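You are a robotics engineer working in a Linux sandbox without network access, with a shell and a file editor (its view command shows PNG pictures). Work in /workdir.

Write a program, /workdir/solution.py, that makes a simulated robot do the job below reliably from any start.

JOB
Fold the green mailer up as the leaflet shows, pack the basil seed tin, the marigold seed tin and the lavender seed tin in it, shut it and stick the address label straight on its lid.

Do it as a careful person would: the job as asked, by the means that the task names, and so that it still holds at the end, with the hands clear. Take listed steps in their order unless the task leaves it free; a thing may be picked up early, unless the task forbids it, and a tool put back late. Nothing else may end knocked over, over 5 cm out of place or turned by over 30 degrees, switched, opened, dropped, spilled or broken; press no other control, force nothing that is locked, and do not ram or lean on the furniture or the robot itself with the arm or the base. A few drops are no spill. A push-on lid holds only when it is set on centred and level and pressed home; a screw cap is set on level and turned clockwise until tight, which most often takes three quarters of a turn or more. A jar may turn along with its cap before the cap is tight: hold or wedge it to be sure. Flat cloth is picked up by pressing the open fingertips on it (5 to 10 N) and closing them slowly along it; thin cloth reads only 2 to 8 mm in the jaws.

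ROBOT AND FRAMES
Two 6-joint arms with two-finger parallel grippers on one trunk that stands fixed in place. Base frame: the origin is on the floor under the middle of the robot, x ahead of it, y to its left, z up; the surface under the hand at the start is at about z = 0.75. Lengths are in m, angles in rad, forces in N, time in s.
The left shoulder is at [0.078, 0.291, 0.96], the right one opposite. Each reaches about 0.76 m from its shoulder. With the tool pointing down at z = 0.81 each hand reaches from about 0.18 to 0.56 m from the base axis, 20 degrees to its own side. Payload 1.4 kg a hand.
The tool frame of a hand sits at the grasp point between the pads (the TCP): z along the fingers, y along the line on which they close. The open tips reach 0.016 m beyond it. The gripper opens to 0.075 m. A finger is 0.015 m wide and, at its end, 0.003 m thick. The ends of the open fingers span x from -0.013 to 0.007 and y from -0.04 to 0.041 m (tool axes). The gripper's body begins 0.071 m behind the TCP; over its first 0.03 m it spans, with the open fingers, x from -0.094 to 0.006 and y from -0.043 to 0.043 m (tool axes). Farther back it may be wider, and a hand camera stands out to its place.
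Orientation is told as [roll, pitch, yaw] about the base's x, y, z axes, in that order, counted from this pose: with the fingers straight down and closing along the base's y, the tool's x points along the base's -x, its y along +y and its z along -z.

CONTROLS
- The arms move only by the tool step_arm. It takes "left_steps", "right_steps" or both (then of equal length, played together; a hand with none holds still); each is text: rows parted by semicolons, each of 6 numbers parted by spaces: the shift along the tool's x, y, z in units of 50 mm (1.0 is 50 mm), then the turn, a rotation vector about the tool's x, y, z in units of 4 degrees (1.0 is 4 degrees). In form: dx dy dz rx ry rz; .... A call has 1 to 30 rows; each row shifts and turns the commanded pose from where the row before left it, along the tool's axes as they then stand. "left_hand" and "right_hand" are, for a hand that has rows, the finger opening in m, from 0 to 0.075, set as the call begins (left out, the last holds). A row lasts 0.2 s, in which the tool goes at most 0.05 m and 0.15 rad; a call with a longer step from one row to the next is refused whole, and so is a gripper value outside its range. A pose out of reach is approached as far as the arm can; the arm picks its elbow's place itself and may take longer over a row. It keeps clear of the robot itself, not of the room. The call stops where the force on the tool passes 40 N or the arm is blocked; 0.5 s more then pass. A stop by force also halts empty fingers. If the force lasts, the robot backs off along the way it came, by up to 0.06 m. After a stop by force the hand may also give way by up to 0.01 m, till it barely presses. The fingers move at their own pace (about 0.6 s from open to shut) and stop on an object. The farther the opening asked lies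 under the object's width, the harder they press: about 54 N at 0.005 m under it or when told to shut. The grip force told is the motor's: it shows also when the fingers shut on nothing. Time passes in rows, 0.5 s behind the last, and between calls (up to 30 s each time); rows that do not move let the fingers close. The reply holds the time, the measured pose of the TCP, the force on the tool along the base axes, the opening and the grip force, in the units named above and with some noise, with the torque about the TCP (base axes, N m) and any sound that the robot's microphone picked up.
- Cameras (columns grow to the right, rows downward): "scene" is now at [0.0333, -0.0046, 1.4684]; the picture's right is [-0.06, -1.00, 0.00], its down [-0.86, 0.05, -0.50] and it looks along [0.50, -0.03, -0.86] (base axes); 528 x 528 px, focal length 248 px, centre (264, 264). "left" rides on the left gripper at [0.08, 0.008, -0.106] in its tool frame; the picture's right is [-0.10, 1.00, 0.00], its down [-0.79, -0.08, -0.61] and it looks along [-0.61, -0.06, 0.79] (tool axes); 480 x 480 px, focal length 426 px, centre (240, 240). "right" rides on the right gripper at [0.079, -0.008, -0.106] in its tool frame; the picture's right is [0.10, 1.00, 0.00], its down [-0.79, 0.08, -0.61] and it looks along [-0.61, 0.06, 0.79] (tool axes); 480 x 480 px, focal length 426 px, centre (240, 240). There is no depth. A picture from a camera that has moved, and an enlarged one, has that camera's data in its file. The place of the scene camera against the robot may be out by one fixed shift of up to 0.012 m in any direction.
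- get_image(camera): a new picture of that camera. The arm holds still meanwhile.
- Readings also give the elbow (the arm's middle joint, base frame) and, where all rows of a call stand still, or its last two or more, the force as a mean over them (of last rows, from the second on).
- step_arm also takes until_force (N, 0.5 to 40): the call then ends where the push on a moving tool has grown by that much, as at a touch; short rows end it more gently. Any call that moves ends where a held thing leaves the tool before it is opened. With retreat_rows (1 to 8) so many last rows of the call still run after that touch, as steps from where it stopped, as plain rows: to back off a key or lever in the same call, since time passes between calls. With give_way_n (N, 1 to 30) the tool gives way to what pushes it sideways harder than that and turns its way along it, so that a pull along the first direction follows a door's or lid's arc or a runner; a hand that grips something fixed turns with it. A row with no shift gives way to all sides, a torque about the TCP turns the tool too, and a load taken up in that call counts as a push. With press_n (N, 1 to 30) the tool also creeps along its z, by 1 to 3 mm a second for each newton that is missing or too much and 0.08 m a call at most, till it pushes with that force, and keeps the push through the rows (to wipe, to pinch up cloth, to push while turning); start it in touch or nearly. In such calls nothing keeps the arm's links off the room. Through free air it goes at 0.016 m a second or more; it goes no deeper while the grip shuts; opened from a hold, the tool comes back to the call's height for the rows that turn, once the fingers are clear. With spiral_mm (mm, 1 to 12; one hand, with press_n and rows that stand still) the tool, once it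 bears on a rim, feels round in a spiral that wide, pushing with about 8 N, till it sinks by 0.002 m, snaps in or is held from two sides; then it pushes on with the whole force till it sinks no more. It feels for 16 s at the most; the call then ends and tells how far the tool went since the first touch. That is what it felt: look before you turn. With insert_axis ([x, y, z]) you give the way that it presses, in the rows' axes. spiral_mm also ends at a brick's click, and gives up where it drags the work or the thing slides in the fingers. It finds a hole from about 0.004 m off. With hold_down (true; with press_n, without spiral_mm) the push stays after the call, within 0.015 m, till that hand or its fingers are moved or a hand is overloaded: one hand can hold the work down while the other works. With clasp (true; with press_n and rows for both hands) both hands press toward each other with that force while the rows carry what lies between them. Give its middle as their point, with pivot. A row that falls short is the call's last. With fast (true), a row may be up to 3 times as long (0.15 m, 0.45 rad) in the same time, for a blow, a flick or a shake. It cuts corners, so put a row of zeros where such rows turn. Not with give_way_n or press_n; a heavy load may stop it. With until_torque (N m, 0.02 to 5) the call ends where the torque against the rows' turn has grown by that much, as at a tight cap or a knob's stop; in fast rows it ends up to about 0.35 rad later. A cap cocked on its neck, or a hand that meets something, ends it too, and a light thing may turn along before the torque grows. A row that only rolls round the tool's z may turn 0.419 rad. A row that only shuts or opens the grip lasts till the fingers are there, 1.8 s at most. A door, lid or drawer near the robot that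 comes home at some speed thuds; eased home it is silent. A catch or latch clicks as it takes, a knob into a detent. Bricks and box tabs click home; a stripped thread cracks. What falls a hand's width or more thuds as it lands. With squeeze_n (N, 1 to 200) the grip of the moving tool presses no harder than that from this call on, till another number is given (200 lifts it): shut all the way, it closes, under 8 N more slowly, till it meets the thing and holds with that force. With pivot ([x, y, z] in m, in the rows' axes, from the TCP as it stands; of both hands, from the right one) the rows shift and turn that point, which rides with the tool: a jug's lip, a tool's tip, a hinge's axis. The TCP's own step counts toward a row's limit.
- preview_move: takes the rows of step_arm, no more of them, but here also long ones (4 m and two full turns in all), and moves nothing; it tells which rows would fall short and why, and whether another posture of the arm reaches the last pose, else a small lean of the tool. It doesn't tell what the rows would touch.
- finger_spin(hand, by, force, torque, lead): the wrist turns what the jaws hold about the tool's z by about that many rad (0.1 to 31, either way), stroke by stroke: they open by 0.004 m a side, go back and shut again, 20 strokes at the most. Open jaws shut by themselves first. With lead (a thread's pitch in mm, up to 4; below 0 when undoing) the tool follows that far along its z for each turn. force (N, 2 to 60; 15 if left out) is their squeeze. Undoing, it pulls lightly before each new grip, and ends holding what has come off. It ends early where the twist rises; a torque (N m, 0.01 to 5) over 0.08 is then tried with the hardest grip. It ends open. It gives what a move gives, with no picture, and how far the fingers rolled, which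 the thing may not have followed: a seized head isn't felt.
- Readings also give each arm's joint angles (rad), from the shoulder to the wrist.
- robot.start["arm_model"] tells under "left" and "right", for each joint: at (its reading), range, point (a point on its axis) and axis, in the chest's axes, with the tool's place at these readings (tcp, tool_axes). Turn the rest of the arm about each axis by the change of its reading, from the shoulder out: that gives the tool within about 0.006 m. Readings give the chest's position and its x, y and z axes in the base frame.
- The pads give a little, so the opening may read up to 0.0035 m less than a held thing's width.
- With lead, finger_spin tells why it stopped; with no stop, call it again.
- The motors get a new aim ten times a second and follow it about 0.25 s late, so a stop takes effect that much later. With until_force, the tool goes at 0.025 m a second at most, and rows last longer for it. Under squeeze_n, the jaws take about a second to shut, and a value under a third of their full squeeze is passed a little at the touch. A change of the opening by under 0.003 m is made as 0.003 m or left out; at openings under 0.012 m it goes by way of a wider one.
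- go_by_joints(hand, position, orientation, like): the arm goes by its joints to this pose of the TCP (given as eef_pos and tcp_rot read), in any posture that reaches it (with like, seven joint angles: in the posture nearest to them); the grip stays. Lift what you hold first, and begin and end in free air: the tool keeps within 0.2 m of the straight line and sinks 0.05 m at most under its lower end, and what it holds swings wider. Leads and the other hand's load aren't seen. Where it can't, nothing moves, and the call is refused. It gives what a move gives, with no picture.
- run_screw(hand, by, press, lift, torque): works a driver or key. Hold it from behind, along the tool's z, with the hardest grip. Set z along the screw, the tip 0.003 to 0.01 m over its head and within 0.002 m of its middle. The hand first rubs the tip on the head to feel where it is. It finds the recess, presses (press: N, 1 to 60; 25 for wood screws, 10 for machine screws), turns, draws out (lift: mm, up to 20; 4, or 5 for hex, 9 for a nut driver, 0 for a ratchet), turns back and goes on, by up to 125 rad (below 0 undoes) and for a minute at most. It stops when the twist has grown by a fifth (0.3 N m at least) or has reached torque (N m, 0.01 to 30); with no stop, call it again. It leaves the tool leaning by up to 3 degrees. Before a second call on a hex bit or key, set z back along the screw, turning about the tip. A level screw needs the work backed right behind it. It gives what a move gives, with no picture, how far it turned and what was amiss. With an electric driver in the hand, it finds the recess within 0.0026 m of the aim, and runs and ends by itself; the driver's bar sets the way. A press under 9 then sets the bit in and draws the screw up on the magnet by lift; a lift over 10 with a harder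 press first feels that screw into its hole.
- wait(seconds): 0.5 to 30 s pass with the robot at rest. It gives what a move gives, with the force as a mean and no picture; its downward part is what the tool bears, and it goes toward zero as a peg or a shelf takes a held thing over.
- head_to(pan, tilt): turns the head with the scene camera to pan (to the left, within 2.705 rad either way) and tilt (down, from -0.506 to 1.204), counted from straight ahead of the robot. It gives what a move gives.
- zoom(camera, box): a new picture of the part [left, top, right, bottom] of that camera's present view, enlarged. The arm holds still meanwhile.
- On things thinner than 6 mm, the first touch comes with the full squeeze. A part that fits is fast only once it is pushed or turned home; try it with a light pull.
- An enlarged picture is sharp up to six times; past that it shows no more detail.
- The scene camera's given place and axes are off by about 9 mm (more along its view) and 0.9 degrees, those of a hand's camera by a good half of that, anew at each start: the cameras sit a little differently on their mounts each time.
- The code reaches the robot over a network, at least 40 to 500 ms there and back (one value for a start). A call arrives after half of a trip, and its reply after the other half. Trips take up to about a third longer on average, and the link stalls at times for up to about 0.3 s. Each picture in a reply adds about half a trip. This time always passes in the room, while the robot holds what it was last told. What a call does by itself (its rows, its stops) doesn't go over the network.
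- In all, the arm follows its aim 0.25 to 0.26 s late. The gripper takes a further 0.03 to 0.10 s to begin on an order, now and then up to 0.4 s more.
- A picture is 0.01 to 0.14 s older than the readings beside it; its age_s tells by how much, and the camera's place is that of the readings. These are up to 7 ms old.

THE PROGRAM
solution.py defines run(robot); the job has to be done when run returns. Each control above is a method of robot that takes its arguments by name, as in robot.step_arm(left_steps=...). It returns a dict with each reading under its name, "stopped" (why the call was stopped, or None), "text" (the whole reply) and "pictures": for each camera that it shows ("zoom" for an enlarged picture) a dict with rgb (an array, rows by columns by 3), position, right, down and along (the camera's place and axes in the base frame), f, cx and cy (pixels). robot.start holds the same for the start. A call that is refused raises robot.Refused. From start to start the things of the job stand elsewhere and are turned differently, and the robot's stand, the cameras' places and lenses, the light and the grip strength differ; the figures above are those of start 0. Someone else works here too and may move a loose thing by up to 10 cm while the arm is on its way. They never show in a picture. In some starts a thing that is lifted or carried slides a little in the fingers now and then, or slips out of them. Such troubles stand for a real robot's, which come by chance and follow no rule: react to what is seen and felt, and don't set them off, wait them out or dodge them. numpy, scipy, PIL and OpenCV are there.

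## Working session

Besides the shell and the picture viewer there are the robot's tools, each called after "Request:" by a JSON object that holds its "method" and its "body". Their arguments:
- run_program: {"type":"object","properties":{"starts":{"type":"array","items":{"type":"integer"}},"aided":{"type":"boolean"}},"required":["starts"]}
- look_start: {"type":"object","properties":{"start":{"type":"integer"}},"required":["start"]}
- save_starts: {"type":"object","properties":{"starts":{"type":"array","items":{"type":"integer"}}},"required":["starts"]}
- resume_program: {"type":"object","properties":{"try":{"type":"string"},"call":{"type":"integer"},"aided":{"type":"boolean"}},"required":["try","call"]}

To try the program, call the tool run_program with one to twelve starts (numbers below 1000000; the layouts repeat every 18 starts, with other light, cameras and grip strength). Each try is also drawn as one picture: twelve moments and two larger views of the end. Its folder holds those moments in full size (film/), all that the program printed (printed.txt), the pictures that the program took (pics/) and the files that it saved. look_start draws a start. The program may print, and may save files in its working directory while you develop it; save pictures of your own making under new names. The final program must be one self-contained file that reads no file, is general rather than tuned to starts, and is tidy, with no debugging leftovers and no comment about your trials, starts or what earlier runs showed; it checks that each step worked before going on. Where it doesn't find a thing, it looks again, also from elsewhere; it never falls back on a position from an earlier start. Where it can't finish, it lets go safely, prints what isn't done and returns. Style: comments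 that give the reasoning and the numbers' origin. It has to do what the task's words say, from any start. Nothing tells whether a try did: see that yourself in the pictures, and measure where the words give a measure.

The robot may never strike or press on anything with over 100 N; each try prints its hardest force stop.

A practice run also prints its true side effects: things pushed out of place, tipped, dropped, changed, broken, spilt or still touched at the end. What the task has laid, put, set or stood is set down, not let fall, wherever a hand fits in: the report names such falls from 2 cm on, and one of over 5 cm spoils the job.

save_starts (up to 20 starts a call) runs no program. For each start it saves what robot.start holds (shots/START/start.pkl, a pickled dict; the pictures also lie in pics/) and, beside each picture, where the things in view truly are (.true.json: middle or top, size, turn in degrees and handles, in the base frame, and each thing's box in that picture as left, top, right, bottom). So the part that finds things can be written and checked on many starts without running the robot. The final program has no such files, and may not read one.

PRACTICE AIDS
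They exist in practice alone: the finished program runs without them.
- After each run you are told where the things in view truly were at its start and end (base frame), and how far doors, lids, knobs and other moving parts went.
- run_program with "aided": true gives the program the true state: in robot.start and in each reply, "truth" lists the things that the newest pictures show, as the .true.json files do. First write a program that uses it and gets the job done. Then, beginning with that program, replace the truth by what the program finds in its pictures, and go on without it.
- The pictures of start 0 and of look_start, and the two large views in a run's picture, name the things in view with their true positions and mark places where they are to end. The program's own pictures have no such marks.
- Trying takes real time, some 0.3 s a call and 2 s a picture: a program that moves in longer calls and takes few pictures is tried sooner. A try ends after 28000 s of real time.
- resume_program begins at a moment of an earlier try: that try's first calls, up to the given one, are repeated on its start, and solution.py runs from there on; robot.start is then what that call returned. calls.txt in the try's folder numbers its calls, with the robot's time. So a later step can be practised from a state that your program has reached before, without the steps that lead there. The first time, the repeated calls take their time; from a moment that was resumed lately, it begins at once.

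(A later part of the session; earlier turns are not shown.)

```bash
cd /workdir; ls; wc -l src/*.py dev/*.py | tail -70; cat dev/mk.sh; cat dev/z2.py; cat dev/aid.py
```

```text
__pycache__
dev
pics
runs
shots
solution.py
src
src_ctx5
start0
view
   311 src/a_geo.py
   441 src/b_motion.py
   210 src/c_sight.py
   175 src/c_things.py
   225 src/d_moves.py
   131 src/e_eyes.py
   605 src/e_job.py
   104 dev/aid.py
    60 dev/aid_old.py
     6 dev/c1.py
    31 dev/c2.py
     7 dev/c3.py
    36 dev/c4.py
    11 dev/c5.py
    25 dev/c6.py
    75 dev/chk.py
    27 dev/e1.py
    17 dev/e2.py
    20 dev/e3.py
    22 dev/e4.py
    24 dev/e5.py
    22 dev/e6.py
    31 dev/e7.py
    23 dev/e8.py
    13 dev/e9.py
    38 dev/errfit.py
    57 dev/flat.py
    82 dev/geo.py
    49 dev/kin.py
    11 dev/lab.py
    20 dev/lib.py
    16 dev/mont.py
   134 dev/mot.py
    43 dev/off.py
     1 dev/opt.py
    44 dev/p1.py
    19 dev/p2.py
    30 dev/plan.py
    17 dev/rect.py
    34 dev/shape.py
     8 dev/v1.py
     9 dev/v2.py
    28 dev/x0.py
    88 dev/x0_old.py
    30 dev/x1.py
    11 dev/x2.py
    10 dev/x3.py
    24 dev/x4.py
    17 dev/x5.py
    20 dev/x6.py
    20 dev/x7.py
    20 dev/x8.py
    10 dev/y1.py
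     7 dev/y2.py
    11 dev/z1.py
     5 dev/z2.py
  3565 total
#!/bin/bash
cd /workdir; cat src/a_geo.py src/b_motion.py src/c_sight.py src/c_things.py src/d_moves.py src/e_eyes.py src/e_job.py dev/aid.py "$@" > solution.py; python3 -m py_compile solution.py
MAX_TRIES=2
def run(robot):
    j=quick(robot,Exp)
    try: j.work()
    except Trouble as e: print('GAVE UP',e); say('GAVE UP',e)


# ================= dev only: truth, snapshots, save/resume
import pickle,os,time
np.set_printoptions(suppress=True,linewidth=200)
CAL3={1:([7.4,.1,11.9,14.3,28.7,-34.7],[0,.5,-4.8,16.5,-2.4,0]),-1:([-20.1,34.1,-45.8,78.8,-6.5,-24.6],[0,-1,1.6,16.2,7.1,0])}
TN={'front wall':'front','back wall':'back','lid':'lid','tuck flap':'tuck'}
for _s in(1,-1):
    for _a,_b in(('front ear','front ear'),('back ear','back ear'),('outer wall','outer'),('wall top','top'),('inner wall','inner'),('lid wing','wing')): TN[NAME[_s]+' '+_a]=(_b,_s)
def say(*a): print(*a,file=open('log.txt','a'))
def short(k): return k if isinstance(k,str) else 'RL'[k[1]<0]+''.join(w[0] for w in k[0].split())
class Count:
    def __init__(s,rb,n): s.rb=rb; s.n=n; s.start=rb.start; s.truth={}; s.last=rb.start; s.note(rb.start)
    def note(s,r):
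        s.last=r if 't' in r else s.last
        new={t['name']:t for t in r.get('truth',[])}; s.truth.update(new)
        if 'green mailer' not in new and new.get('green mailer lid',{}).get('now',0)>80:
            l=new['green mailer lid']; s.truth['green mailer']=dict(name='green mailer',centre=[*l['centre'][:2],.751],yaw=np.degrees(np.arctan2(l['axis'][0],-l['axis'][1]))-90,tilt=0)
        for l in r.get('text','').split('\n'):
            if s.n and l.strip() and not l.startswith(('t:','left_','right_','chest','head pan','zoom','truth','left joints','right joints','stops so far','taken')) and 'of its own' not in l and 'joints allow' not in l: say('   SAYS',s.n,l[:260])
    def __getattr__(s,k):
        f=getattr(s.rb,k)
        def g(**kw):
            s.n+=1; r=f(**kw); s.note(r); return r
        return g
def dump(o):
    if isinstance(o,Count): return None
    if isinstance(o,dict): return {k:dump(v) for k,v in o.items()}
    if isinstance(o,list): return [dump(v) for v in o]
    if type(o).__name__ in globals() and hasattr(o,'__dict__'): return ('OBJ',type(o).__name__,dump(o.__dict__))
    return o
def undump(o,rb):
    if isinstance(o,dict): return {k:(rb if k=='robot' else undump(v,rb)) for k,v in o.items()}
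    if isinstance(o,list): return [undump(v,rb) for v in o]
    if isinstance(o,tuple) and len(o)==3 and isinstance(o[0],str) and o[0]=='OBJ':
        c=globals()[o[1]]; x=c.__new__(c); x.__dict__.update(undump(o[2],rb)); return x
    return o
def save(job,name):
    job.last=None
    pickle.dump((dump(job),job.robot.n,job.robot.truth),open(name+'.pkl','wb')); say('SAVED',name,'call',job.robot.n,'t=%.0f'%job.robot.last.get('t',0))
def load(robot,path):
    d,n,tr=pickle.load(open('/workdir/runs/'+path+'.pkl','rb')); rb=Count(robot,n); rb.truth={**tr,**rb.truth}; j=undump(d,rb); j.clicks=0
    j.arms={sd:h.arm for sd,h in j.hands.items()}; j.calibration.arms=j.arms; rb.start=pickle.load(open('/workdir/runs/'+path.split('/')[0]+'/start.pkl','rb')); pickle.dump(rb.start,open('start.pkl','wb'))
    return j
def true_state(rb):
    m=rb.truth['green mailer']
    return box_frame(m['centre'][0]*1000,m['centre'][1]*1000,m['yaw']+90),{**dict.fromkeys(PANELS,0),**{TN[n[13:]]:t['now'] for n,t in rb.truth.items() if 'now' in t and n[13:] in TN}}
def gauge(job): return getattr(job,'G',np.eye(4))
def truly(job,name): return apply(gauge(job),np.array(job.robot.truth[name]['centre'])*1000)
def aided(job): return 'green mailer' in job.robot.truth
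SHOTS=[]; LASTA={}; DATA=[]
def shot(pic,tag):
    im=cv2.resize(pic['rgb'][...,::-1].copy(),(400,400),interpolation=cv2.INTER_AREA); cv2.putText(im,str(tag),(3,14),0,.5,(0,255,255),1); SHOTS.append(im)
    p=(len(SHOTS)-1)//12*12; S=SHOTS[p:p+12]; S=S+[S[0]*0]*(-len(S)%4); say('   [m%d #%d]'%(p//12,len(SHOTS)-p))
    cv2.imwrite('m%d.jpg'%(p//12),np.vstack([np.hstack(S[i:i+4]) for i in range(0,len(S),4)]))
def angs(a,ref={}): return ' '.join('%s=%.0f'%(short(k),v) for k,v in a.items() if abs(v-ref.get(k,0))>1.5)
def log(job,tag,*sides):
    o='%s'%tag; Bi=inverse(job.frame)
    for s in sides:
        h=job.hands[s]; o+=' %s p=%s lag=%s rot=%.0f F=%s w=%.1f'%(h.name[0].upper(),np.round(apply(Bi,h.tip[:3,3])).astype(int),np.round(Bi[:3,:3]@h.lag).astype(int),gap(h.tip,h.wanted)[1],np.round(Bi[:3,:3]@h.force).astype(int),h.width)
    if aided(job):
        F,a=true_state(job.robot); F=gauge(job)@F
        o+=' | '+angs(a,{} if tag=='look' else LASTA)+' | box %s %.0f tilt %s'%(np.round(apply(Bi,F[:3,3])[:2]).astype(int),place_of(F)[2]-place_of(job.frame)[2],job.robot.truth['green mailer']['tilt']); LASTA.update({k:v for k,v in a.items() if abs(v-LASTA.get(k,0))>1.5})
    say(o)
def snap(job,tag,*sides,at=(0,20,40),half=170):
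    job.zoom(apply(job.frame,at),half); shot(job.last,tag); log(job,tag,*sides)
def handsnap(job,side,tag): job.hand_picture(side); shot(job.last,tag)
def keep(job,kind,**more):
    d=dict(job.last); d['rgb']=cv2.imencode('.png',d['rgb'])[1]; d.pop('truth',0)
    e=dict(kind=kind,data=d,scene=job.calibration.scene,frame=job.frame,angles=dict(job.angles),doing=getattr(job,'doing',''),G=gauge(job),truth=dict(job.robot.truth),**more)
    pickle.dump(e,open('data.pkl','ab'))
def callog(job,side,picture,q,fit):
    keep(job,'cal',side=side,q=q,fit=fit,hq=job.hands[side].q,lead=job.hands[side].lead)
    say('cal',side,None if not fit else nudge_of(inverse(job.frame)@picture.place@inverse(fit[0])).round(1))
def glancelog(job,area):
    keep(job,'glance',area=area); log(job,'glance %.0f'%area)
def tinlog(job,tag,name):
    if tag in('tin','left'): job.zoom(job.hands[LEFT].tip[:3,3],130); shot(job.last,tag)
    log(job,tag,LEFT)
    if aided(job) and name+' seed tin' in job.robot.truth:
        t=truly(job,name+' seed tin'); say('     tin in box',apply(inverse(job.frame),t).round(),'in hand',apply(inverse(job.hands[LEFT].tip),t).round(),job.robot.truth[name+' seed tin']['tilt'])
def lablog(job,tag):
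    job.hand_picture(RIGHT); keep(job,'labelhand',tag=tag,tip=job.hands[RIGHT].tip,cam=job.arms[RIGHT].camera(job.hands[RIGHT].q)); shot(job.last,tag)
    if not tag.startswith('lifted'): snap(job,tag,RIGHT,at=(0,0,60),half=110); keep(job,'labelscene',tag=tag,tip=job.hands[RIGHT].tip)
    if aided(job):
        t=job.robot.truth['address label']; F=gauge(job)@true_state(job.robot)[0]
        say('     label',apply(inverse(F),truly(job,'address label')).round(),'yaw',round(t['yaw']+90-place_of(true_state(job.robot)[0])[2]),'tilt',t['tilt'],t['foot_top_z'])
def begin(job,what):
    job.doing=what; say('=====',what); job.nb=getattr(job,'nb',0)+1; save(job,'s%d'%job.nb)
def quick(robot,cls):
    """Start with the calibration of an earlier try of the same start."""
    import glob
    pickle.dump(robot.start,open('start.pkl','wb'))
    src=[p for p in sorted(glob.glob('/workdir/runs/*/cal.pkl')) if np.allclose(pickle.load(open(p[:-7]+'start.pkl','rb'))['left_eef_pos'],robot.start['left_eef_pos'],atol=2e-4) and np.allclose(pickle.load(open(p[:-7]+'start.pkl','rb'))['pictures']['scene']['f'],robot.start['pictures']['scene']['f'])][-1]
    old=undump(pickle.load(open(src,'rb'))[0],None); j=cls(Count(robot,0)); j.park(RIGHT,LEFT); j.call('head_to',pan=-.08,tilt=1.05)
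    j.calibration=old.calibration; j.calibration.arms=j.arms; j.calibration.use(np.r_[j.calibration.errors,j.calibration.places.ravel()])
    j.frame,j.G=old.frame,old.G; j.see_room(); say('from',src); return j
class Truthful:
    def look(s,parked=True):
        if parked: s.view_mailer(); keep(s,'look'); shot(s.last,'look')
        log(s,'look'); F,s.angles=true_state(s.robot); s.frame=s.G@F
        for n in TIN_PLACES:
            if n+' seed tin' in s.robot.truth and (np.abs(apply(inverse(s.frame),truly(s,n+' seed tin')))<(80,50,30)).all(): s.packed[n]=1
class Exp(Truthful,Job): pass
```

```bash
cd /workdir; cat src/e_job.py
```

```text
# ---------------------------------------------------------------- the job

class Moved(Exception):
    """The mailer has been put elsewhere for a step, which has to begin with a new look."""


class Worker(Watcher):
    """Moves in the box frame."""

    def go(self, side, goal, width=None):
        self.travel(side, self.frame @ goal, self.blocks(), width)

    def to(self, side, *goals, **options):
        self.move({side: [self.frame @ goal for goal in goals]}, **options)

    def force_to(self, side, goals, limit, **options):
        self.follow({side: [self.frame @ goal for goal in goals]}, limit, **options)

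    def at(self, side):
        return inverse(self.frame) @ self.hands[side].wanted

    def reach(self, side, goal):
        """Along the fingers to a pose close to something: the last of the way slowly."""
        self.to(side, goal @ back_off(12))
        self.settle(side, rounds=2)
        self.to(side, goal, step=4, keep=True)

    def lift_off(self, side, height=70):
        self.press(side, 0 * Z, rows=3)
        self.to(side, shift(0, 0, height) @ self.at(side))

    def let_go_floor(self, side):
        self.press(side, 0 * Z, rows=3)
        self.to(side, shift(0, 0, 15) @ self.at(side) @ back_off(65))

    def set_down(self, side, goal, width, force, above=65):
        """Puts the fingertips on the card and presses."""
        self.go(side, shift(0, 0, above) @ goal, width)
        if not self.hands[-side].push.any():
            self.glance()
        self.to(side, shift(0, 0, 7) @ goal)
        self.settle(side)
        self.to(side, goal, step=4, keep=True)
        self.press(side, -force * Z)

    def hold(self, role, above=65):
        self.set_down(role.side, role.tip, 0, role.force, above)

    def pinch(self, side, what):
        """Card reads about 1.5 in the jaws, and empty jaws read 0."""
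        self.grip(side, 0)
        log(self, 'pinched', side)  #D
        if not .7 < self.hands[side].width < 5:
            raise Trouble(f"the jaws did not get hold of the {what}")

    def place_for(self, *parts):
        """The best team for each part of a step. If the arms lack room, the mailer is moved instead."""
        placer, now = Placer(self.arms, self.things.values(), self.edge, self.angles), place_of(self.frame)
        rating, chosen = placer.cast(parts, now)
        if rating > (.6 if self.moves < 2 else .25 if self.moves < 4 else 0):
            say('place', now.round(), '%.2f' % rating)  #D
            return chosen
        goal, best = placer.best(parts, now)
        say('place', now.round(), '%.2f' % rating, goal.round(), '%.2f' % best)  #D
        if rating > .6 * best:
            return chosen
        if not best or self.moves > 7:
            raise Trouble("there is no place on the table at which the arms reach")
        by_wall = self.angles["front"] > 60 and self.angles["lid"] < 70
        way, team = placer.way(now, goal, wall_grips(self.angles["front"]) if by_wall else drag_grips(self.angles))
        (self.carry if by_wall else self.drag)(box_frame(*way.T), *team)
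        raise Moved

    def drag(self, frames, *team):
        """Fingertips grip the card about three times as well as the card grips the table. The arms are
        soft, so a hand that falls behind gets a level push rather than an aim farther ahead, which
        would load a leaning hand until it jams."""
        for role in team:
            self.hold(role, above=40)
        goals = self.joint_goals({role.side: [frame @ role.tip for frame in frames[1:]] for role in team}, 7)
        drives = {role.side: .4 * role.force * unit(((frames[1] - frames[0]) @ role.tip)[:3, 3] + 1e-6) for role in team}
        for k in range(len(goals[RIGHT])):
            for _ in range(4):
                self.play({side: [run[k]] * 2 for side, run in goals.items()}, pushes={role.side: drives[role.side] - role.force * Z for role in team})
                lags = {side: self.hands[side].lag * (1, 1, 0) for side in goals}
                for role in team:
                    drive = drives[role.side] + .15 * lags[role.side]
                    drives[role.side] = drive / max(1, np.linalg.norm(drive) / role.force)
                if max(map(np.linalg.norm, lags.values())) < (5 if k + 1 < len(goals[RIGHT]) else 2.5):
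                    break
            if k % 6 == 5: say('    ', k, _, *[(lags[s][:2].round(), drives[s][:2].round(1), self.hands[s].force[2].round()) for s in goals])  #D
        self.frame = frames[-1]
        log(self, 'slid', RIGHT, LEFT)  #D
        self.play({side: run[-1:] * 4 for side, run in goals.items()}, pushes={side: 0 * Z for side in goals})
        self.move({side: shift(0, 0, 40) @ self.hands[side].wanted for side in goals})
        self.park(RIGHT, LEFT)

    def carry(self, frames, role):
        """Held by its front wall and lifted a little, the mailer slides on its far end and nothing digs in."""
        side, ((tip, width), (before, _)) = role.side, role.poses
        self.go(side, before, width)
        self.glance()
        self.to(side, tip)
        self.settle(side)
        self.pinch(side, "front wall")
        self.follow({side: [frame @ shift(0, 0, 4) @ tip for frame in frames[1:]]}, 6, step=12, rows=5, free=Z)
        self.frame = frames[-1]
        self.to(side, tip, keep=True)
        self.settle(side, within=2)
        log(self, 'slid', side)  #D
        self.grip(side, width)
        self.to(side, before)
        self.park(side)

    def pry(self, side, edge):
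        """The finger with the greater load stays put, and that has to be the heel. If the jaws close
        too far, the way the hand was drawn tells which finger slid and so how to lean it next time."""
        hand, first = self.hands[side], -1
        for _ in range(5):
            self.set_down(side, edge.pry(first), edge.span + 6, PRY_FORCE, above=30)
            before = hand.tip[:3, 3]
            self.grip(side, 0, squeeze=12)
            drawn = (hand.tip[:3, 3] - before) @ self.frame[:3, :3] @ edge.outward
            log(self, 'squeezed %.1f' % drawn, side)  #D
            for tilts in ((1, 2), (3, 4), (5, 7), (9, 29)):
                if hand.width > edge.span - 18:
                    self.to(side, *[edge.pry(first + tilt) for tilt in tilts], step=4, keep=True)
            self.call("wait", seconds=3)
            log(self, 'pried', side)  #D
            caught = hand.width > edge.span - 18
            self.grip(side, edge.span + 12)
            self.lift_off(side, 25)
            log(self, 'pry rest', side)  #D
            if caught:
                return
            first += .8 if drawn > 2 else -.8
        raise Trouble("the edge of a flap could not be pried up")

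    def get_under(self, side, edge):
        """Feels for the table beside the pried edge, then slides a fingertip just above it under the edge."""
        self.go(side, edge.lift(-9, 35), edge.opening)
        self.to(side, edge.lift(-9, 6))
        self.settle(side)
        self.to(side, edge.lift(-9, -2), step=4, keep=True)
        z = float(np.clip(-self.hands[side].lag[2], -1, 6))
        log(self, 'touch z=%.1f' % z, side)  #D
        self.to(side, edge.lift(-9, z), keep=True)
        self.force_to(side, [edge.lift(4, z)], 4, step=4, free=Z)
        self.settle(side, free=Z)
        log(self, 'under', side)  #D


class Job(Worker):
    def __init__(self, robot):
        super().__init__(robot)
        self.packed, self.labelled, self.moves = {}, False, 0

    def fold_front(self):
        workers = [edge.role(side, (edge.lift(-9, 0), 40), (front_arc(edge, 90), 40), (front_arc(edge, 150), 40))
                   for edge in FRONT_EDGES for side in (LEFT, RIGHT) if side * edge.point[0] > 0]
        holders = [role for side in (RIGHT, LEFT) for role in holds(side, [(side * 60, 20, 2)], 20, {"front": 150})]
        (worker, holder), = self.place_for(teams(workers, holders))
        side, edge, angle = worker.side, worker.how, self.angles["front"]
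        say('   ', NAME[side], edge.point, edge.upright.round(2), edge.slope, 'holder', holder.tip[:3, 2].round(2), holder.tip[:3, 0].round(2))  #D
        self.hold(holder)
        if angle < 10:
            self.pry(side, edge)
        if angle < 30:
            self.get_under(side, edge)
        else:
            self.go(side, front_arc(edge, angle - 20) @ back_off(50), edge.opening)
            self.reach(side, front_arc(edge, angle - 20))
        self.force_to(side, [front_arc(edge, a) for a in np.arange(149, max(10, angle - 20), -5)[::-1]], 12)
        self.settle(side, 12)
        snap(self, 'set', side, -side)  #D
        self.call("wait", seconds=10)
        self.to(side, *[front_arc(edge, a) for a in range(130, 69, -10)])
        self.to(side, shift(0, -10, 50) @ self.at(side))
        self.angles["front"] = 86
        self.lift_off(-side)
        self.park(side, -side)

    def take_flat_lid(self):
        """One finger lifts tuck, lid and back wall from below, until the jaws can slide on over the tuck."""
        def rim(angles):
            return apply(panel_poses(angles)["tuck"], edge.point)

        def lifted(back, deep, width=40):
            _, y, z = rim({"back": back, "lid": .72 * back, "tuck": 9})
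            tip = edge.lift(edge.point[1] - y, z)
            return tip @ shift(0, np.sign(tip[1, 1]) * (40 - width) / 2, deep)

        edge, height = TUCK_EDGE, rim(self.angles)[2]
        if height > 130:
            grasp = lid_grasp(self.angles["back"], self.angles["lid"])
            wide = shift(*(rim(self.angles) - rim({**self.angles, "tuck": 0})) / 2) @ grasp
            self.go(RIGHT, wide @ back_off(80), 56)
            self.to(RIGHT, wide, grasp)
            return self.pinch(RIGHT, "lid")
        if height < 9:
            self.pry(RIGHT, edge)
        first = max(3, (height - 25) / 5)  # the rim rises by about 5 for each degree of the back wall
        if height < 35:
            self.get_under(RIGHT, edge)
        else:
            self.go(RIGHT, lifted(first, -40), edge.opening)
        self.force_to(RIGHT, [lifted(a, 8) for a in np.linspace(first, 26, 5)], 4, step=12, rows=3)
        snap(self, 'lifted', RIGHT, LEFT, at=(0, 120, 60))  #D
        self.to(RIGHT, lifted(26, 58), step=8)
        self.settle(RIGHT)
        self.to(RIGHT, lifted(26, 58, 10), widths={RIGHT: 12}, step=6)
        self.pinch(RIGHT, "lid")

    def fold_back(self):
        worker = TUCK_EDGE.role(RIGHT, (TUCK_EDGE.lift(-9, 0), 40), (lid_grasp(30, 22), 40), (lid_grasp(156, -85), 2))
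        (_, holder), = self.place_for(teams([worker], holds(LEFT, [(x, -17, 2) for x in (0, -40, 40)], 18, {"front": 88, "back": 156, "lid": -85})))
        self.hold(holder)
        self.take_flat_lid()
        # Pulled straight, back wall and lid tell how far from the floor's crease the jaws hold.
        x = self.at(RIGHT)[0, 3]
        self.force_to(RIGHT, [lid_grasp(60, 0, x)], 6, step=10)
        self.press(RIGHT, self.frame[:3, :3] @ (0, 3, 5))
        held = inverse(self.frame) @ self.hands[RIGHT].tip
        y = FLOOR_Y + np.hypot(held[1, 3] - FLOOR_Y, held[2, 3] - MID)
        say('felt', x, y)  #D
        self.press(RIGHT, 0 * Z, rows=2)

        def holding(*keys):
            return [lid_grasp(back, lid, x, y) for back, lid in along(keys, 6)]

        keys = [(60, 0), (110, -48), (156, -85)]
        self.force_to(RIGHT, holding(*keys), 12, step=10)
        self.settle(RIGHT, 12)
        log(self, 'set', RIGHT, LEFT)  #D
        self.call("wait", seconds=10)
        self.to(RIGHT, *holding(keys[-1], (88, -38)))
        log(self, 'back', RIGHT)  #D
        self.grip(RIGHT, 40)
        self.to(RIGHT, self.at(RIGHT) @ back_off(75))
        self.angles.update(back=86, lid=-38)
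        self.lift_off(LEFT)
        self.park(RIGHT, LEFT)

    def fold_ear(self, side, wall):
        def sweep(first, last):
            return [ear_push(side, wall, a, self.angles[wall]) for a in np.linspace(first, last, 2 + int(abs(last - first) / 10))]

        poses = sweep(min(self.angles[wall + " ear", side], 60) - 21, 155)
        worker = Role(side, [(tip, 0) for tip in (poses[0] @ back_off(65), *poses[::6], poses[-1])])
        (_, holder), = self.place_for(teams([worker], holds(-side, [(-side * 25, 0, 2), (-side * 50, 0, 2)], 12, self.angles)))
        self.hold(holder)
        self.go(side, poses[0] @ back_off(65), 0)
        self.reach(side, poses[0])
        log(self, 'behind', side)  #D
        self.force_to(side, poses[1:], 6, rows=3)
        self.settle(side, 6)
        log(self, 'ear', side)  #D
        self.call("wait", seconds=10)
        self.to(side, *[shift(0, 0, 13 - tip[2, 3]) @ tip for tip in sweep(145, 65)])
        self.to(side, self.at(side) @ back_off(55))
        self.angles[wall + " ear", side] = 88
        self.lift_off(-side)
        self.park(side, -side)

    def stand_wall(self, side, wall):
        now = self.angles[wall]
        self.go(side, ear_grasp(side, wall, now) @ back_off(45), 36)
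        self.reach(side, ear_grasp(side, wall, now))
        self.grip(side, 0)
        self.force_to(side, [ear_grasp(side, wall, a) for a in np.linspace(now, 94, 5)], 6)
        self.settle(side, 6)
        log(self, 'stood', side)  #D
        self.grip(side, 30)
        self.to(side, self.at(side) @ back_off(45))
        self.angles[wall] = 88
        log(self, 'left', side)  #D

    def place_for_side(self, side):
        """The roles of the other hand: on the floor while the wall is rolled, and farther off while it is pressed home."""
        roller = side_edge(side).role(side, (rim_push(side, 9, 6, 9), 0), (face_push(side, 160), 0), (inner_grasp(side, 60, 45), 0),
                                      (straddle(side, 10, 44, 36, 74), 74), (straddle(side, 90, 18, 0, 7), 7))
        presser = Role(side, [(ridge_press(side, swing, 30), 58) for swing in (82, 0)], 24)
        near = holds(-side, [(-side * 25, 0, 2), (-side * 50, 0, 2)], 18, self.angles)
        far = [Role(-side, [(ridge_hold(-side), 0)], 10)] if self.angles["outer", -side] > 80 else holds(-side, [(-side * 125, 0, 2)], 10, self.angles)
        return [team[1] for team in self.place_for(teams([roller], near), teams([presser], far))]

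    def crease_roll(self, side):
        self.hold(self.place_for_side(side)[0])
        self.pry(side, side_edge(side))
        beside = rim_push(side, 9, 6, 9)
        self.to(side, shift(0, 0, 25) @ beside, widths={side: 0})
        self.to(side, shift(0, 0, 6) @ beside)
        self.settle(side)
        self.to(side, shift(0, 0, -5) @ beside, step=4, keep=True)
        z = float(np.clip(-3 - self.hands[side].lag[2], -3, 3))
        log(self, 'touch z=%.1f' % z, side)  #D
        self.to(side, shift(0, 0, z) @ beside, keep=True)
        self.force_to(side, [shift(0, 0, z) @ rim_push(side, 9, 6)], 4, step=4, free=Z)
        self.press(side, -4 * side * self.frame[:3, 0])
        self.force_to(side, [rim_push(side, roll, 6) for roll in range(15, 51, 7)], 8)
        log(self, 'r50', side)  #D
        # From 60 degrees on the rim can slide up the finger, which is then safe from slipping over it.
        self.force_to(side, [rim_push(side, *key) for key in along([(50, 6), (62, 9), (80, 20)], 2)], 8, step=5)
        log(self, 'r78', side)  #D
        self.force_to(side, [face_push(side, roll) for roll in (105, 116, 127, 138, 149, 160)], 8, rows=3, pushes={side: 0 * Z})
        log(self, 'r160', side)  #D
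        self.call("wait", seconds=10)
        self.to(side, *[face_push(side, roll) for roll in range(145, 69, -15)])
        self.to(side, self.at(side) @ back_off(45))
        self.angles["inner", side] = 87
        log(self, 'released', side)  #D
        self.lift_off(-side)
        self.park(side, -side)

    def lift_outer_wall(self, side):
        self.go(side, inner_grasp(side, 0, 86) @ back_off(45), 36)
        self.reach(side, inner_grasp(side, 0, 86))
        self.grip(side, 0)
        self.force_to(side, [inner_grasp(side, *key) for key in along([(0, 86), (60, 45)], 7)], 6, rows=3)
        log(self, 'lifted', side)  #D
        self.call("wait", seconds=6)
        self.to(side, *[inner_grasp(side, *key) for key in along([(60, 45), (28, 78)], 4)])
        self.grip(side, 30)
        self.to(side, self.at(side) @ back_off(40))
        self.angles.update({("outer", side): 32, ("inner", side): 78})
        log(self, 'let go', side)  #D

    def close_side(self, side):
        first = shift(side * 8, 0, 0) @ straddle(side, 18, 40, 36, 74)
        self.go(side, first @ back_off(60), 74)
        self.reach(side, first)
        self.force_to(side, [straddle(side, outer, 37, 36, 74) for outer in range(20, 91, 10)], 6, rows=3)
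        log(self, 'upright', side)  #D
        for key in along([(37, 36, 74), (37, 36, 56), (35, 25, 42), (26, 16, 36), (24, 7, 24), (24, 0, 7)], 2):
            self.force_to(side, [straddle(side, 90, *key)], 8, step=4, rows=3, widths={side: key[2]})
        self.grip(side, 0)
        log(self, 'squeezed', side, -side)  #D
        self.angles.update({("outer", side): 90, ("top", side): 90, ("inner", side): 90})

    def press_home(self, side, holder):
        self.press(side, -4 * Z)
        self.let_go_floor(-side)
        self.hold(holder, above=40)
        log(self, 'far hold', -side)  #D
        for width in (14, 28, 43, 58):
            self.force_to(side, [ridge_press(side, 0, 34, width)], 5, step=4, rows=4, widths={side: width}, pushes={side: 0 * Z})
        log(self, 'opened', side)  #D
        self.force_to(side, [ridge_press(side, swing, 35) for swing in (20, 40, 60, 82)], 5, rows=3)
        outward = 3 * side * self.frame[:3, 0]
        self.press(side, outward)
        snap(self, 'swung', side, at=(side * 90, 0, 30), half=120)  #D
        self.click_home(side)

    def click_home(self, side):
        outward = 3 * side * self.frame[:3, 0]
        self.clicks = 0
        self.to(side, ridge_press(side, 82, 26), step=3, keep=True)
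        for force in (12, 20, 26, 32):
            if self.clicks < 2:
                self.press(side, outward - force * Z)
                log(self, 'f%d' % force, side)  #D
        self.lift_off(side, 50)
        self.lift_off(-side, 50)
        self.park(side, -side)

    def fold_side(self, side):
        near, far = self.place_for_side(side)
        self.hold(near)
        for wall in ("front", "back"):
            if self.angles[wall] < 84:
                self.stand_wall(side, wall)
        if self.angles["outer", side] < 22:
            self.lift_outer_wall(side)
        self.close_side(side)
        self.press_home(side, far)

    @property
    def opened(self):
        return 180 - self.angles["back"] - self.angles["lid"]

    def lid_team(self, side, out, *more):
        first = over_tuck(side, out, self.opened, 0)
        taker = Role(side, [(tip, 60) for tip in (first @ back_off(55), first, tuck_grasp(side, out))] + [(tip, 2) for tip in more])
        return [(taker, Role(-side, [(ridge_hold(-side, -22), 0)], 14))]

    def take_lid(self, side, out):
        """One hand holds the tray down, the other pulls the lid upright and pinches its tuck."""
        poses = [over_tuck(side, out, opened, self.angles["tuck"]) for opened in np.linspace(self.opened, 90, 5)]
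        self.set_down(-side, ridge_hold(-side, -22), 0, 14, above=40)
        self.go(side, poses[0] @ back_off(55), 60)
        self.to(side, *poses, tuck_grasp(side, out))
        self.settle(side)
        self.grip(side, 0)
        snap(self, 'lid', side, -side, at=(0, 40, 100))  #D
        self.angles["lid"], self.angles["tuck"] = 90 - self.angles["back"], 0

    def fold_wing(self, side):
        def sweep(first, last):
            return [wing_push(side, a) for a in np.linspace(first, last, 2 + int(abs(last - first) / 10))]

        poses = sweep(min(self.angles["wing", side], 60) - 28, 145)
        pusher = Role(side, [(tip, 0) for tip in (poses[0] @ back_off(45), *poses[::6], poses[-1])])
        self.place_for(self.lid_team(-side, 42), [(pusher, Role(-side, [(tuck_grasp(-side, 42), 2)]))])
        self.take_lid(-side, 42)
        self.press(-side, -7 * Z)
        self.lift_off(side, 25)
        self.go(side, poses[0] @ back_off(45))
        self.reach(side, poses[0])
        log(self, 'behind', side, -side)  #D
        self.force_to(side, poses[1:], 6, rows=3)
        self.settle(side, 6)
        snap(self, 'wing', side, -side, at=(0, 40, 100))  #D
        self.call("wait", seconds=10)
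        self.to(side, *sweep(135, 60))
        self.to(side, self.at(side) @ back_off(45))
        self.angles["wing", side] = 88
        self.press(-side, 0 * Z, rows=3)
        self.grip(-side, 55)
        self.to(-side, self.at(-side) @ back_off(55))
        self.park(side, -side)

    def fold_tuck(self, side):
        keys = [(90, 0), (105, 40), (135, 85), (160, 122), (174, 144)]
        self.place_for(self.lid_team(side, 20, *[tuck_grasp(side, 20, *key) for key in keys[2::2]]))
        self.take_lid(side, 20)
        self.force_to(side, [tuck_grasp(side, 20, *key) for key in along(keys, 3)], 6, step=10, rows=3)
        self.settle(side, 6)
        snap(self, 'tuck', side, -side, at=(0, 40, 100))  #D
        self.call("wait", seconds=10)
        self.to(side, *[tuck_grasp(side, 20, *key) for key in along([keys[-1], (135, 82)], 4)])
        self.grip(side, 35)
        self.to(side, self.at(side) @ back_off(50))
        self.angles.update(lid=-45, tuck=82)
        self.lift_off(-side, 40)
        self.park(side, -side)

    def find_tin(self, name):
        self.see_tray(self.overview())
        found = find_tins(self.zoom(self.tray[:3, 3] + TRAY_RIM * Z, 130), self.tray[:3, 3], 90, TRAY_FLOOR)
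        if name not in found:
            raise Trouble(f"the {name} tin is not in view")
        return found[name]

    def pack_tin(self, name):
        hand, place = self.hands[LEFT], TIN_PLACES[name]
        self.place_for(alone(Role(LEFT, [(shift(0, 0, z) @ tip, 50) for tip in TIN_PLACES.values() for z in (0, 75)])))
        foot = self.find_tin(name)
        grasp = tin_grasp(foot, unit([*(hand.arm.foot - foot[:2]), 0]))
        self.travel(LEFT, shift(0, 0, 50) @ grasp, self.blocks(), 64)
        self.move({LEFT: shift(0, 0, 20) @ grasp})
        self.settle(LEFT)
        self.move({LEFT: grasp}, step=6, keep=True)
        self.grip(LEFT, 0, squeeze=25)
        tinlog(self, 'tin', name)  #D
        self.move({LEFT: shift(0, 0, 55) @ grasp})
        self.go(LEFT, shift(0, 0, 75) @ place)
        self.to(LEFT, shift(0, 0, 25) @ place)
        self.settle(LEFT)
        tinlog(self, 'above', name)  #D
        self.to(LEFT, shift(0, 0, -2) @ place, step=5, keep=True)
        tinlog(self, 'down', name)  #D
        self.grip(LEFT, 50)
        self.to(LEFT, shift(0, 0, 75) @ place, keep=True)
        tinlog(self, 'left', name)  #D
        self.park(LEFT)

    def shut_parts(self, side):
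        first = shift(0, 12, 0) @ lid_push(side, self.opened, 72, 0)
        held = [first @ back_off(62), first, lid_push(side, 90, 72, 0), lid_push(side, 50, 72, -8), lid_push(side, *wedge(50, 126))]
        return ([(Role(side, [(tip, 60) for tip in held]), Role(-side, [(ridge_hold(-side, -30), 0)], 14))],
                alone(Role(side, [(lid_push(side, *key), key[1]) for key in ((0, 60, 0), wedge(19, 126))], 12)))

    def shut(self, side):
        def through(*keys):
            for key in keys:
                self.force_to(side, [lid_push(side, *key)], 4, step=5, rows=6, widths={side: key[1]})
                log(self, str(np.round(key)), side)  #D
                if np.linalg.norm(self.hands[side].lag) > 14 or self.hands[side].width > key[1] + 7:
                    raise Trouble("the lid did not follow")

        self.place_for(*self.shut_parts(side))
        self.set_down(-side, ridge_hold(-side, -30), 0, 14, above=40)
        poses = [lid_push(side, opened, 72, np.interp(opened, [54, 75], [-8, 0])) for opened in np.linspace(self.opened, 54, 10)]
        self.go(side, shift(0, 12, 0) @ poses[0] @ back_off(62), 72)
        self.to(side, shift(0, 12, 0) @ poses[0], *poses)
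        self.grip(side, 72, squeeze=10)
        through((53, 62, -10), (52, 52, -10), *[wedge(50, tuck) for tuck in (84, 100, 114, 126)])
        snap(self, 'wedge', side, -side, at=(0, 0, 70), half=130)  #D
        self.press(-side, 0 * Z, rows=3)
        self.to(-side, shift(0, 0, 8) @ self.at(-side), shift(0, 0, 8) @ self.at(-side) @ back_off(70))
        through(*[wedge(opened, 126) for opened in (42, 34, 26, 19)])
        snap(self, 'in', side, at=(0, 0, 70), half=130)  #D
        through(wedge(19, 104), (18, 42, 18), (15, 52, 6), (8, 60, 0), (0, 60, 0))
        self.press(side, -12 * Z)
        log(self, 'pressed', side)  #D
        self.grip(side, 60)
        self.lift_off(side, 50)
        self.angles.update(lid=90, tuck=90)
        self.park(side, -side)

    def stick_label(self):
        """The label's far end is put on the lid first, and the rest is lowered onto it."""
        def laid(slope):
            return label_lay(slope, grip)

        self.see_feeder(self.overview())
        ahead, peel = self.label[:3, 0], [(0, 0), (4, 20), (22, 50), (35, 110)]

        def taking(grip):
            grasp = label_pinch(apply(self.label, (-32, 0, 2)), ahead, *grip)
            return [grasp @ back_off(60)] + [shift(*(up * Z - back * ahead)) @ grasp for back, up in peel]

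        grip = max(LABEL_GRIPS, key=lambda grip: min(self.arms[RIGHT].room(taking(grip)), .3))
        layer = Role(RIGHT, [(laid(45), 2), (laid(3), 2), (laid(3) @ back_off(50), 12)])
        self.place_for([(layer, Role(LEFT, [(lid_touch(LEFT, 0, 12), 0)], 10))], alone(Role(LEFT, [(lid_touch(LEFT, 0, y), 0) for y in (36, -38)], 8)))
        before, grasp, *lifting = taking(grip)
        self.travel(RIGHT, before, self.blocks(), 30)
        self.move({RIGHT: grasp @ back_off(12)})
        self.settle(RIGHT)
        self.move({RIGHT: grasp}, step=6, keep=True)
        self.grip(RIGHT, 0)
        self.move({RIGHT: lifting}, step=8)
        lablog(self, 'lifted %s' % (grip,))  #D
        self.go(RIGHT, shift(0, 0, 50) @ laid(47))
        lablog(self, 'above')  #D
        self.to(RIGHT, shift(0, 0, 15) @ laid(47))
        self.settle(RIGHT)
        for slope in (47, 35, 22, 14, 9):
            self.to(RIGHT, laid(slope), step=5, keep=True)
            self.settle(RIGHT, 2, rounds=1)
        lablog(self, 'laid')  #D
        self.labelled = True
        self.go(LEFT, shift(0, 0, 40) @ lid_touch(LEFT, 0, 12), 0)
        self.reach(LEFT, lid_touch(LEFT, 0, 12))
        self.press(LEFT, -10 * Z)
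        self.grip(RIGHT, 14)
        self.to(RIGHT, *[shift(0, -way, .3 * way) @ laid(9) for way in (8, 20, 40)], step=6)
        self.to(RIGHT, self.at(RIGHT) @ back_off(40))
        self.park(RIGHT)
        for y in (36, -12, -38):
            self.lift_off(LEFT, 15)
            self.to(LEFT, shift(0, 0, 15) @ lid_touch(LEFT, 0, y), lid_touch(LEFT, 0, y), step=8)
            self.press(LEFT, -8 * Z)
        self.lift_off(LEFT, 40)
        self.park(LEFT)
        lablog(self, 'done')  #D

    def duties(self):
        """The steps in the leaflet's order: what is to be done, whether it is, and the method with its arguments."""
        angles, shut = self.angles, self.opened < 5
        yield "fold up the front wall", angles["front"] > 68, self.fold_front
        yield "fold up the back wall", angles["back"] > 68, self.fold_back
        for side in (RIGHT, LEFT):
            for wall in ("front", "back"):
                yield f"fold in the {NAME[side]} {wall} ear", angles[wall + " ear", side] > 75, self.fold_ear, side, wall
        for side in (RIGHT, LEFT):
            roll = angles["top", side] + angles["inner", side]
            yield f"crease the {NAME[side]} inner wall", roll > 65, self.crease_roll, side
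            yield f"roll over the {NAME[side]} side wall", roll > 172, self.fold_side, side
        for side in (LEFT, RIGHT):
            yield f"fold in the {NAME[side]} wing", shut or angles["wing", side] > 72, self.fold_wing, side
        yield "fold in the tuck", shut or angles["tuck"] > 65, self.fold_tuck, RIGHT
        for name in TIN_PLACES:
            yield f"pack the {name} tin", name in self.packed, self.pack_tin, name
        yield "shut the lid", shut, self.shut, RIGHT
        yield "stick on the label", self.labelled, self.stick_label

    def withdraw(self):
        """Lets go and backs out the way the fingers went in; a hand that holds the mailer down goes last."""
        for side, hand in sorted(self.hands.items(), key=lambda item: np.linalg.norm(item[1].push)):
            if np.abs(hand.q - PARKED).max() < .1:
                continue
            self.play({side: [hand.q] * 4}, {side: min(hand.width + 12, 75)}, {side: 0 * Z}, squeeze_n=200)
            for goal in (shift(0, 0, 10) @ hand.tip @ back_off(55), shift(0, 0, 45) @ hand.tip):
                try:
                    self.move({side: goal})
                    break
                except Trouble:
                    continue
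        self.look(parked=False)
        self.park(RIGHT, LEFT)

    def work(self):
        """Does the first step that is not done, looks at what came of it, and so on."""
        tries = {}
        while True:
            self.look()
            what, _, step, *arguments = next((duty for duty in self.duties() if not duty[1]), (None, None, None))
            if not what:
                return
            if tries.get(what, 0) == MAX_TRIES:
                raise Trouble(f"could not {what}")
            begin(self, what)  #D
            try:
                step(*arguments)
            except Moved:
                self.moves += 1
                continue
            except Trouble as trouble:
                print(f"While trying to {what}: {trouble}")
                log(self, 'TROUBLE %s' % trouble, RIGHT, LEFT)  #D
                self.withdraw()
            tries[what], self.moves = tries.get(what, 0) + 1, 0
```

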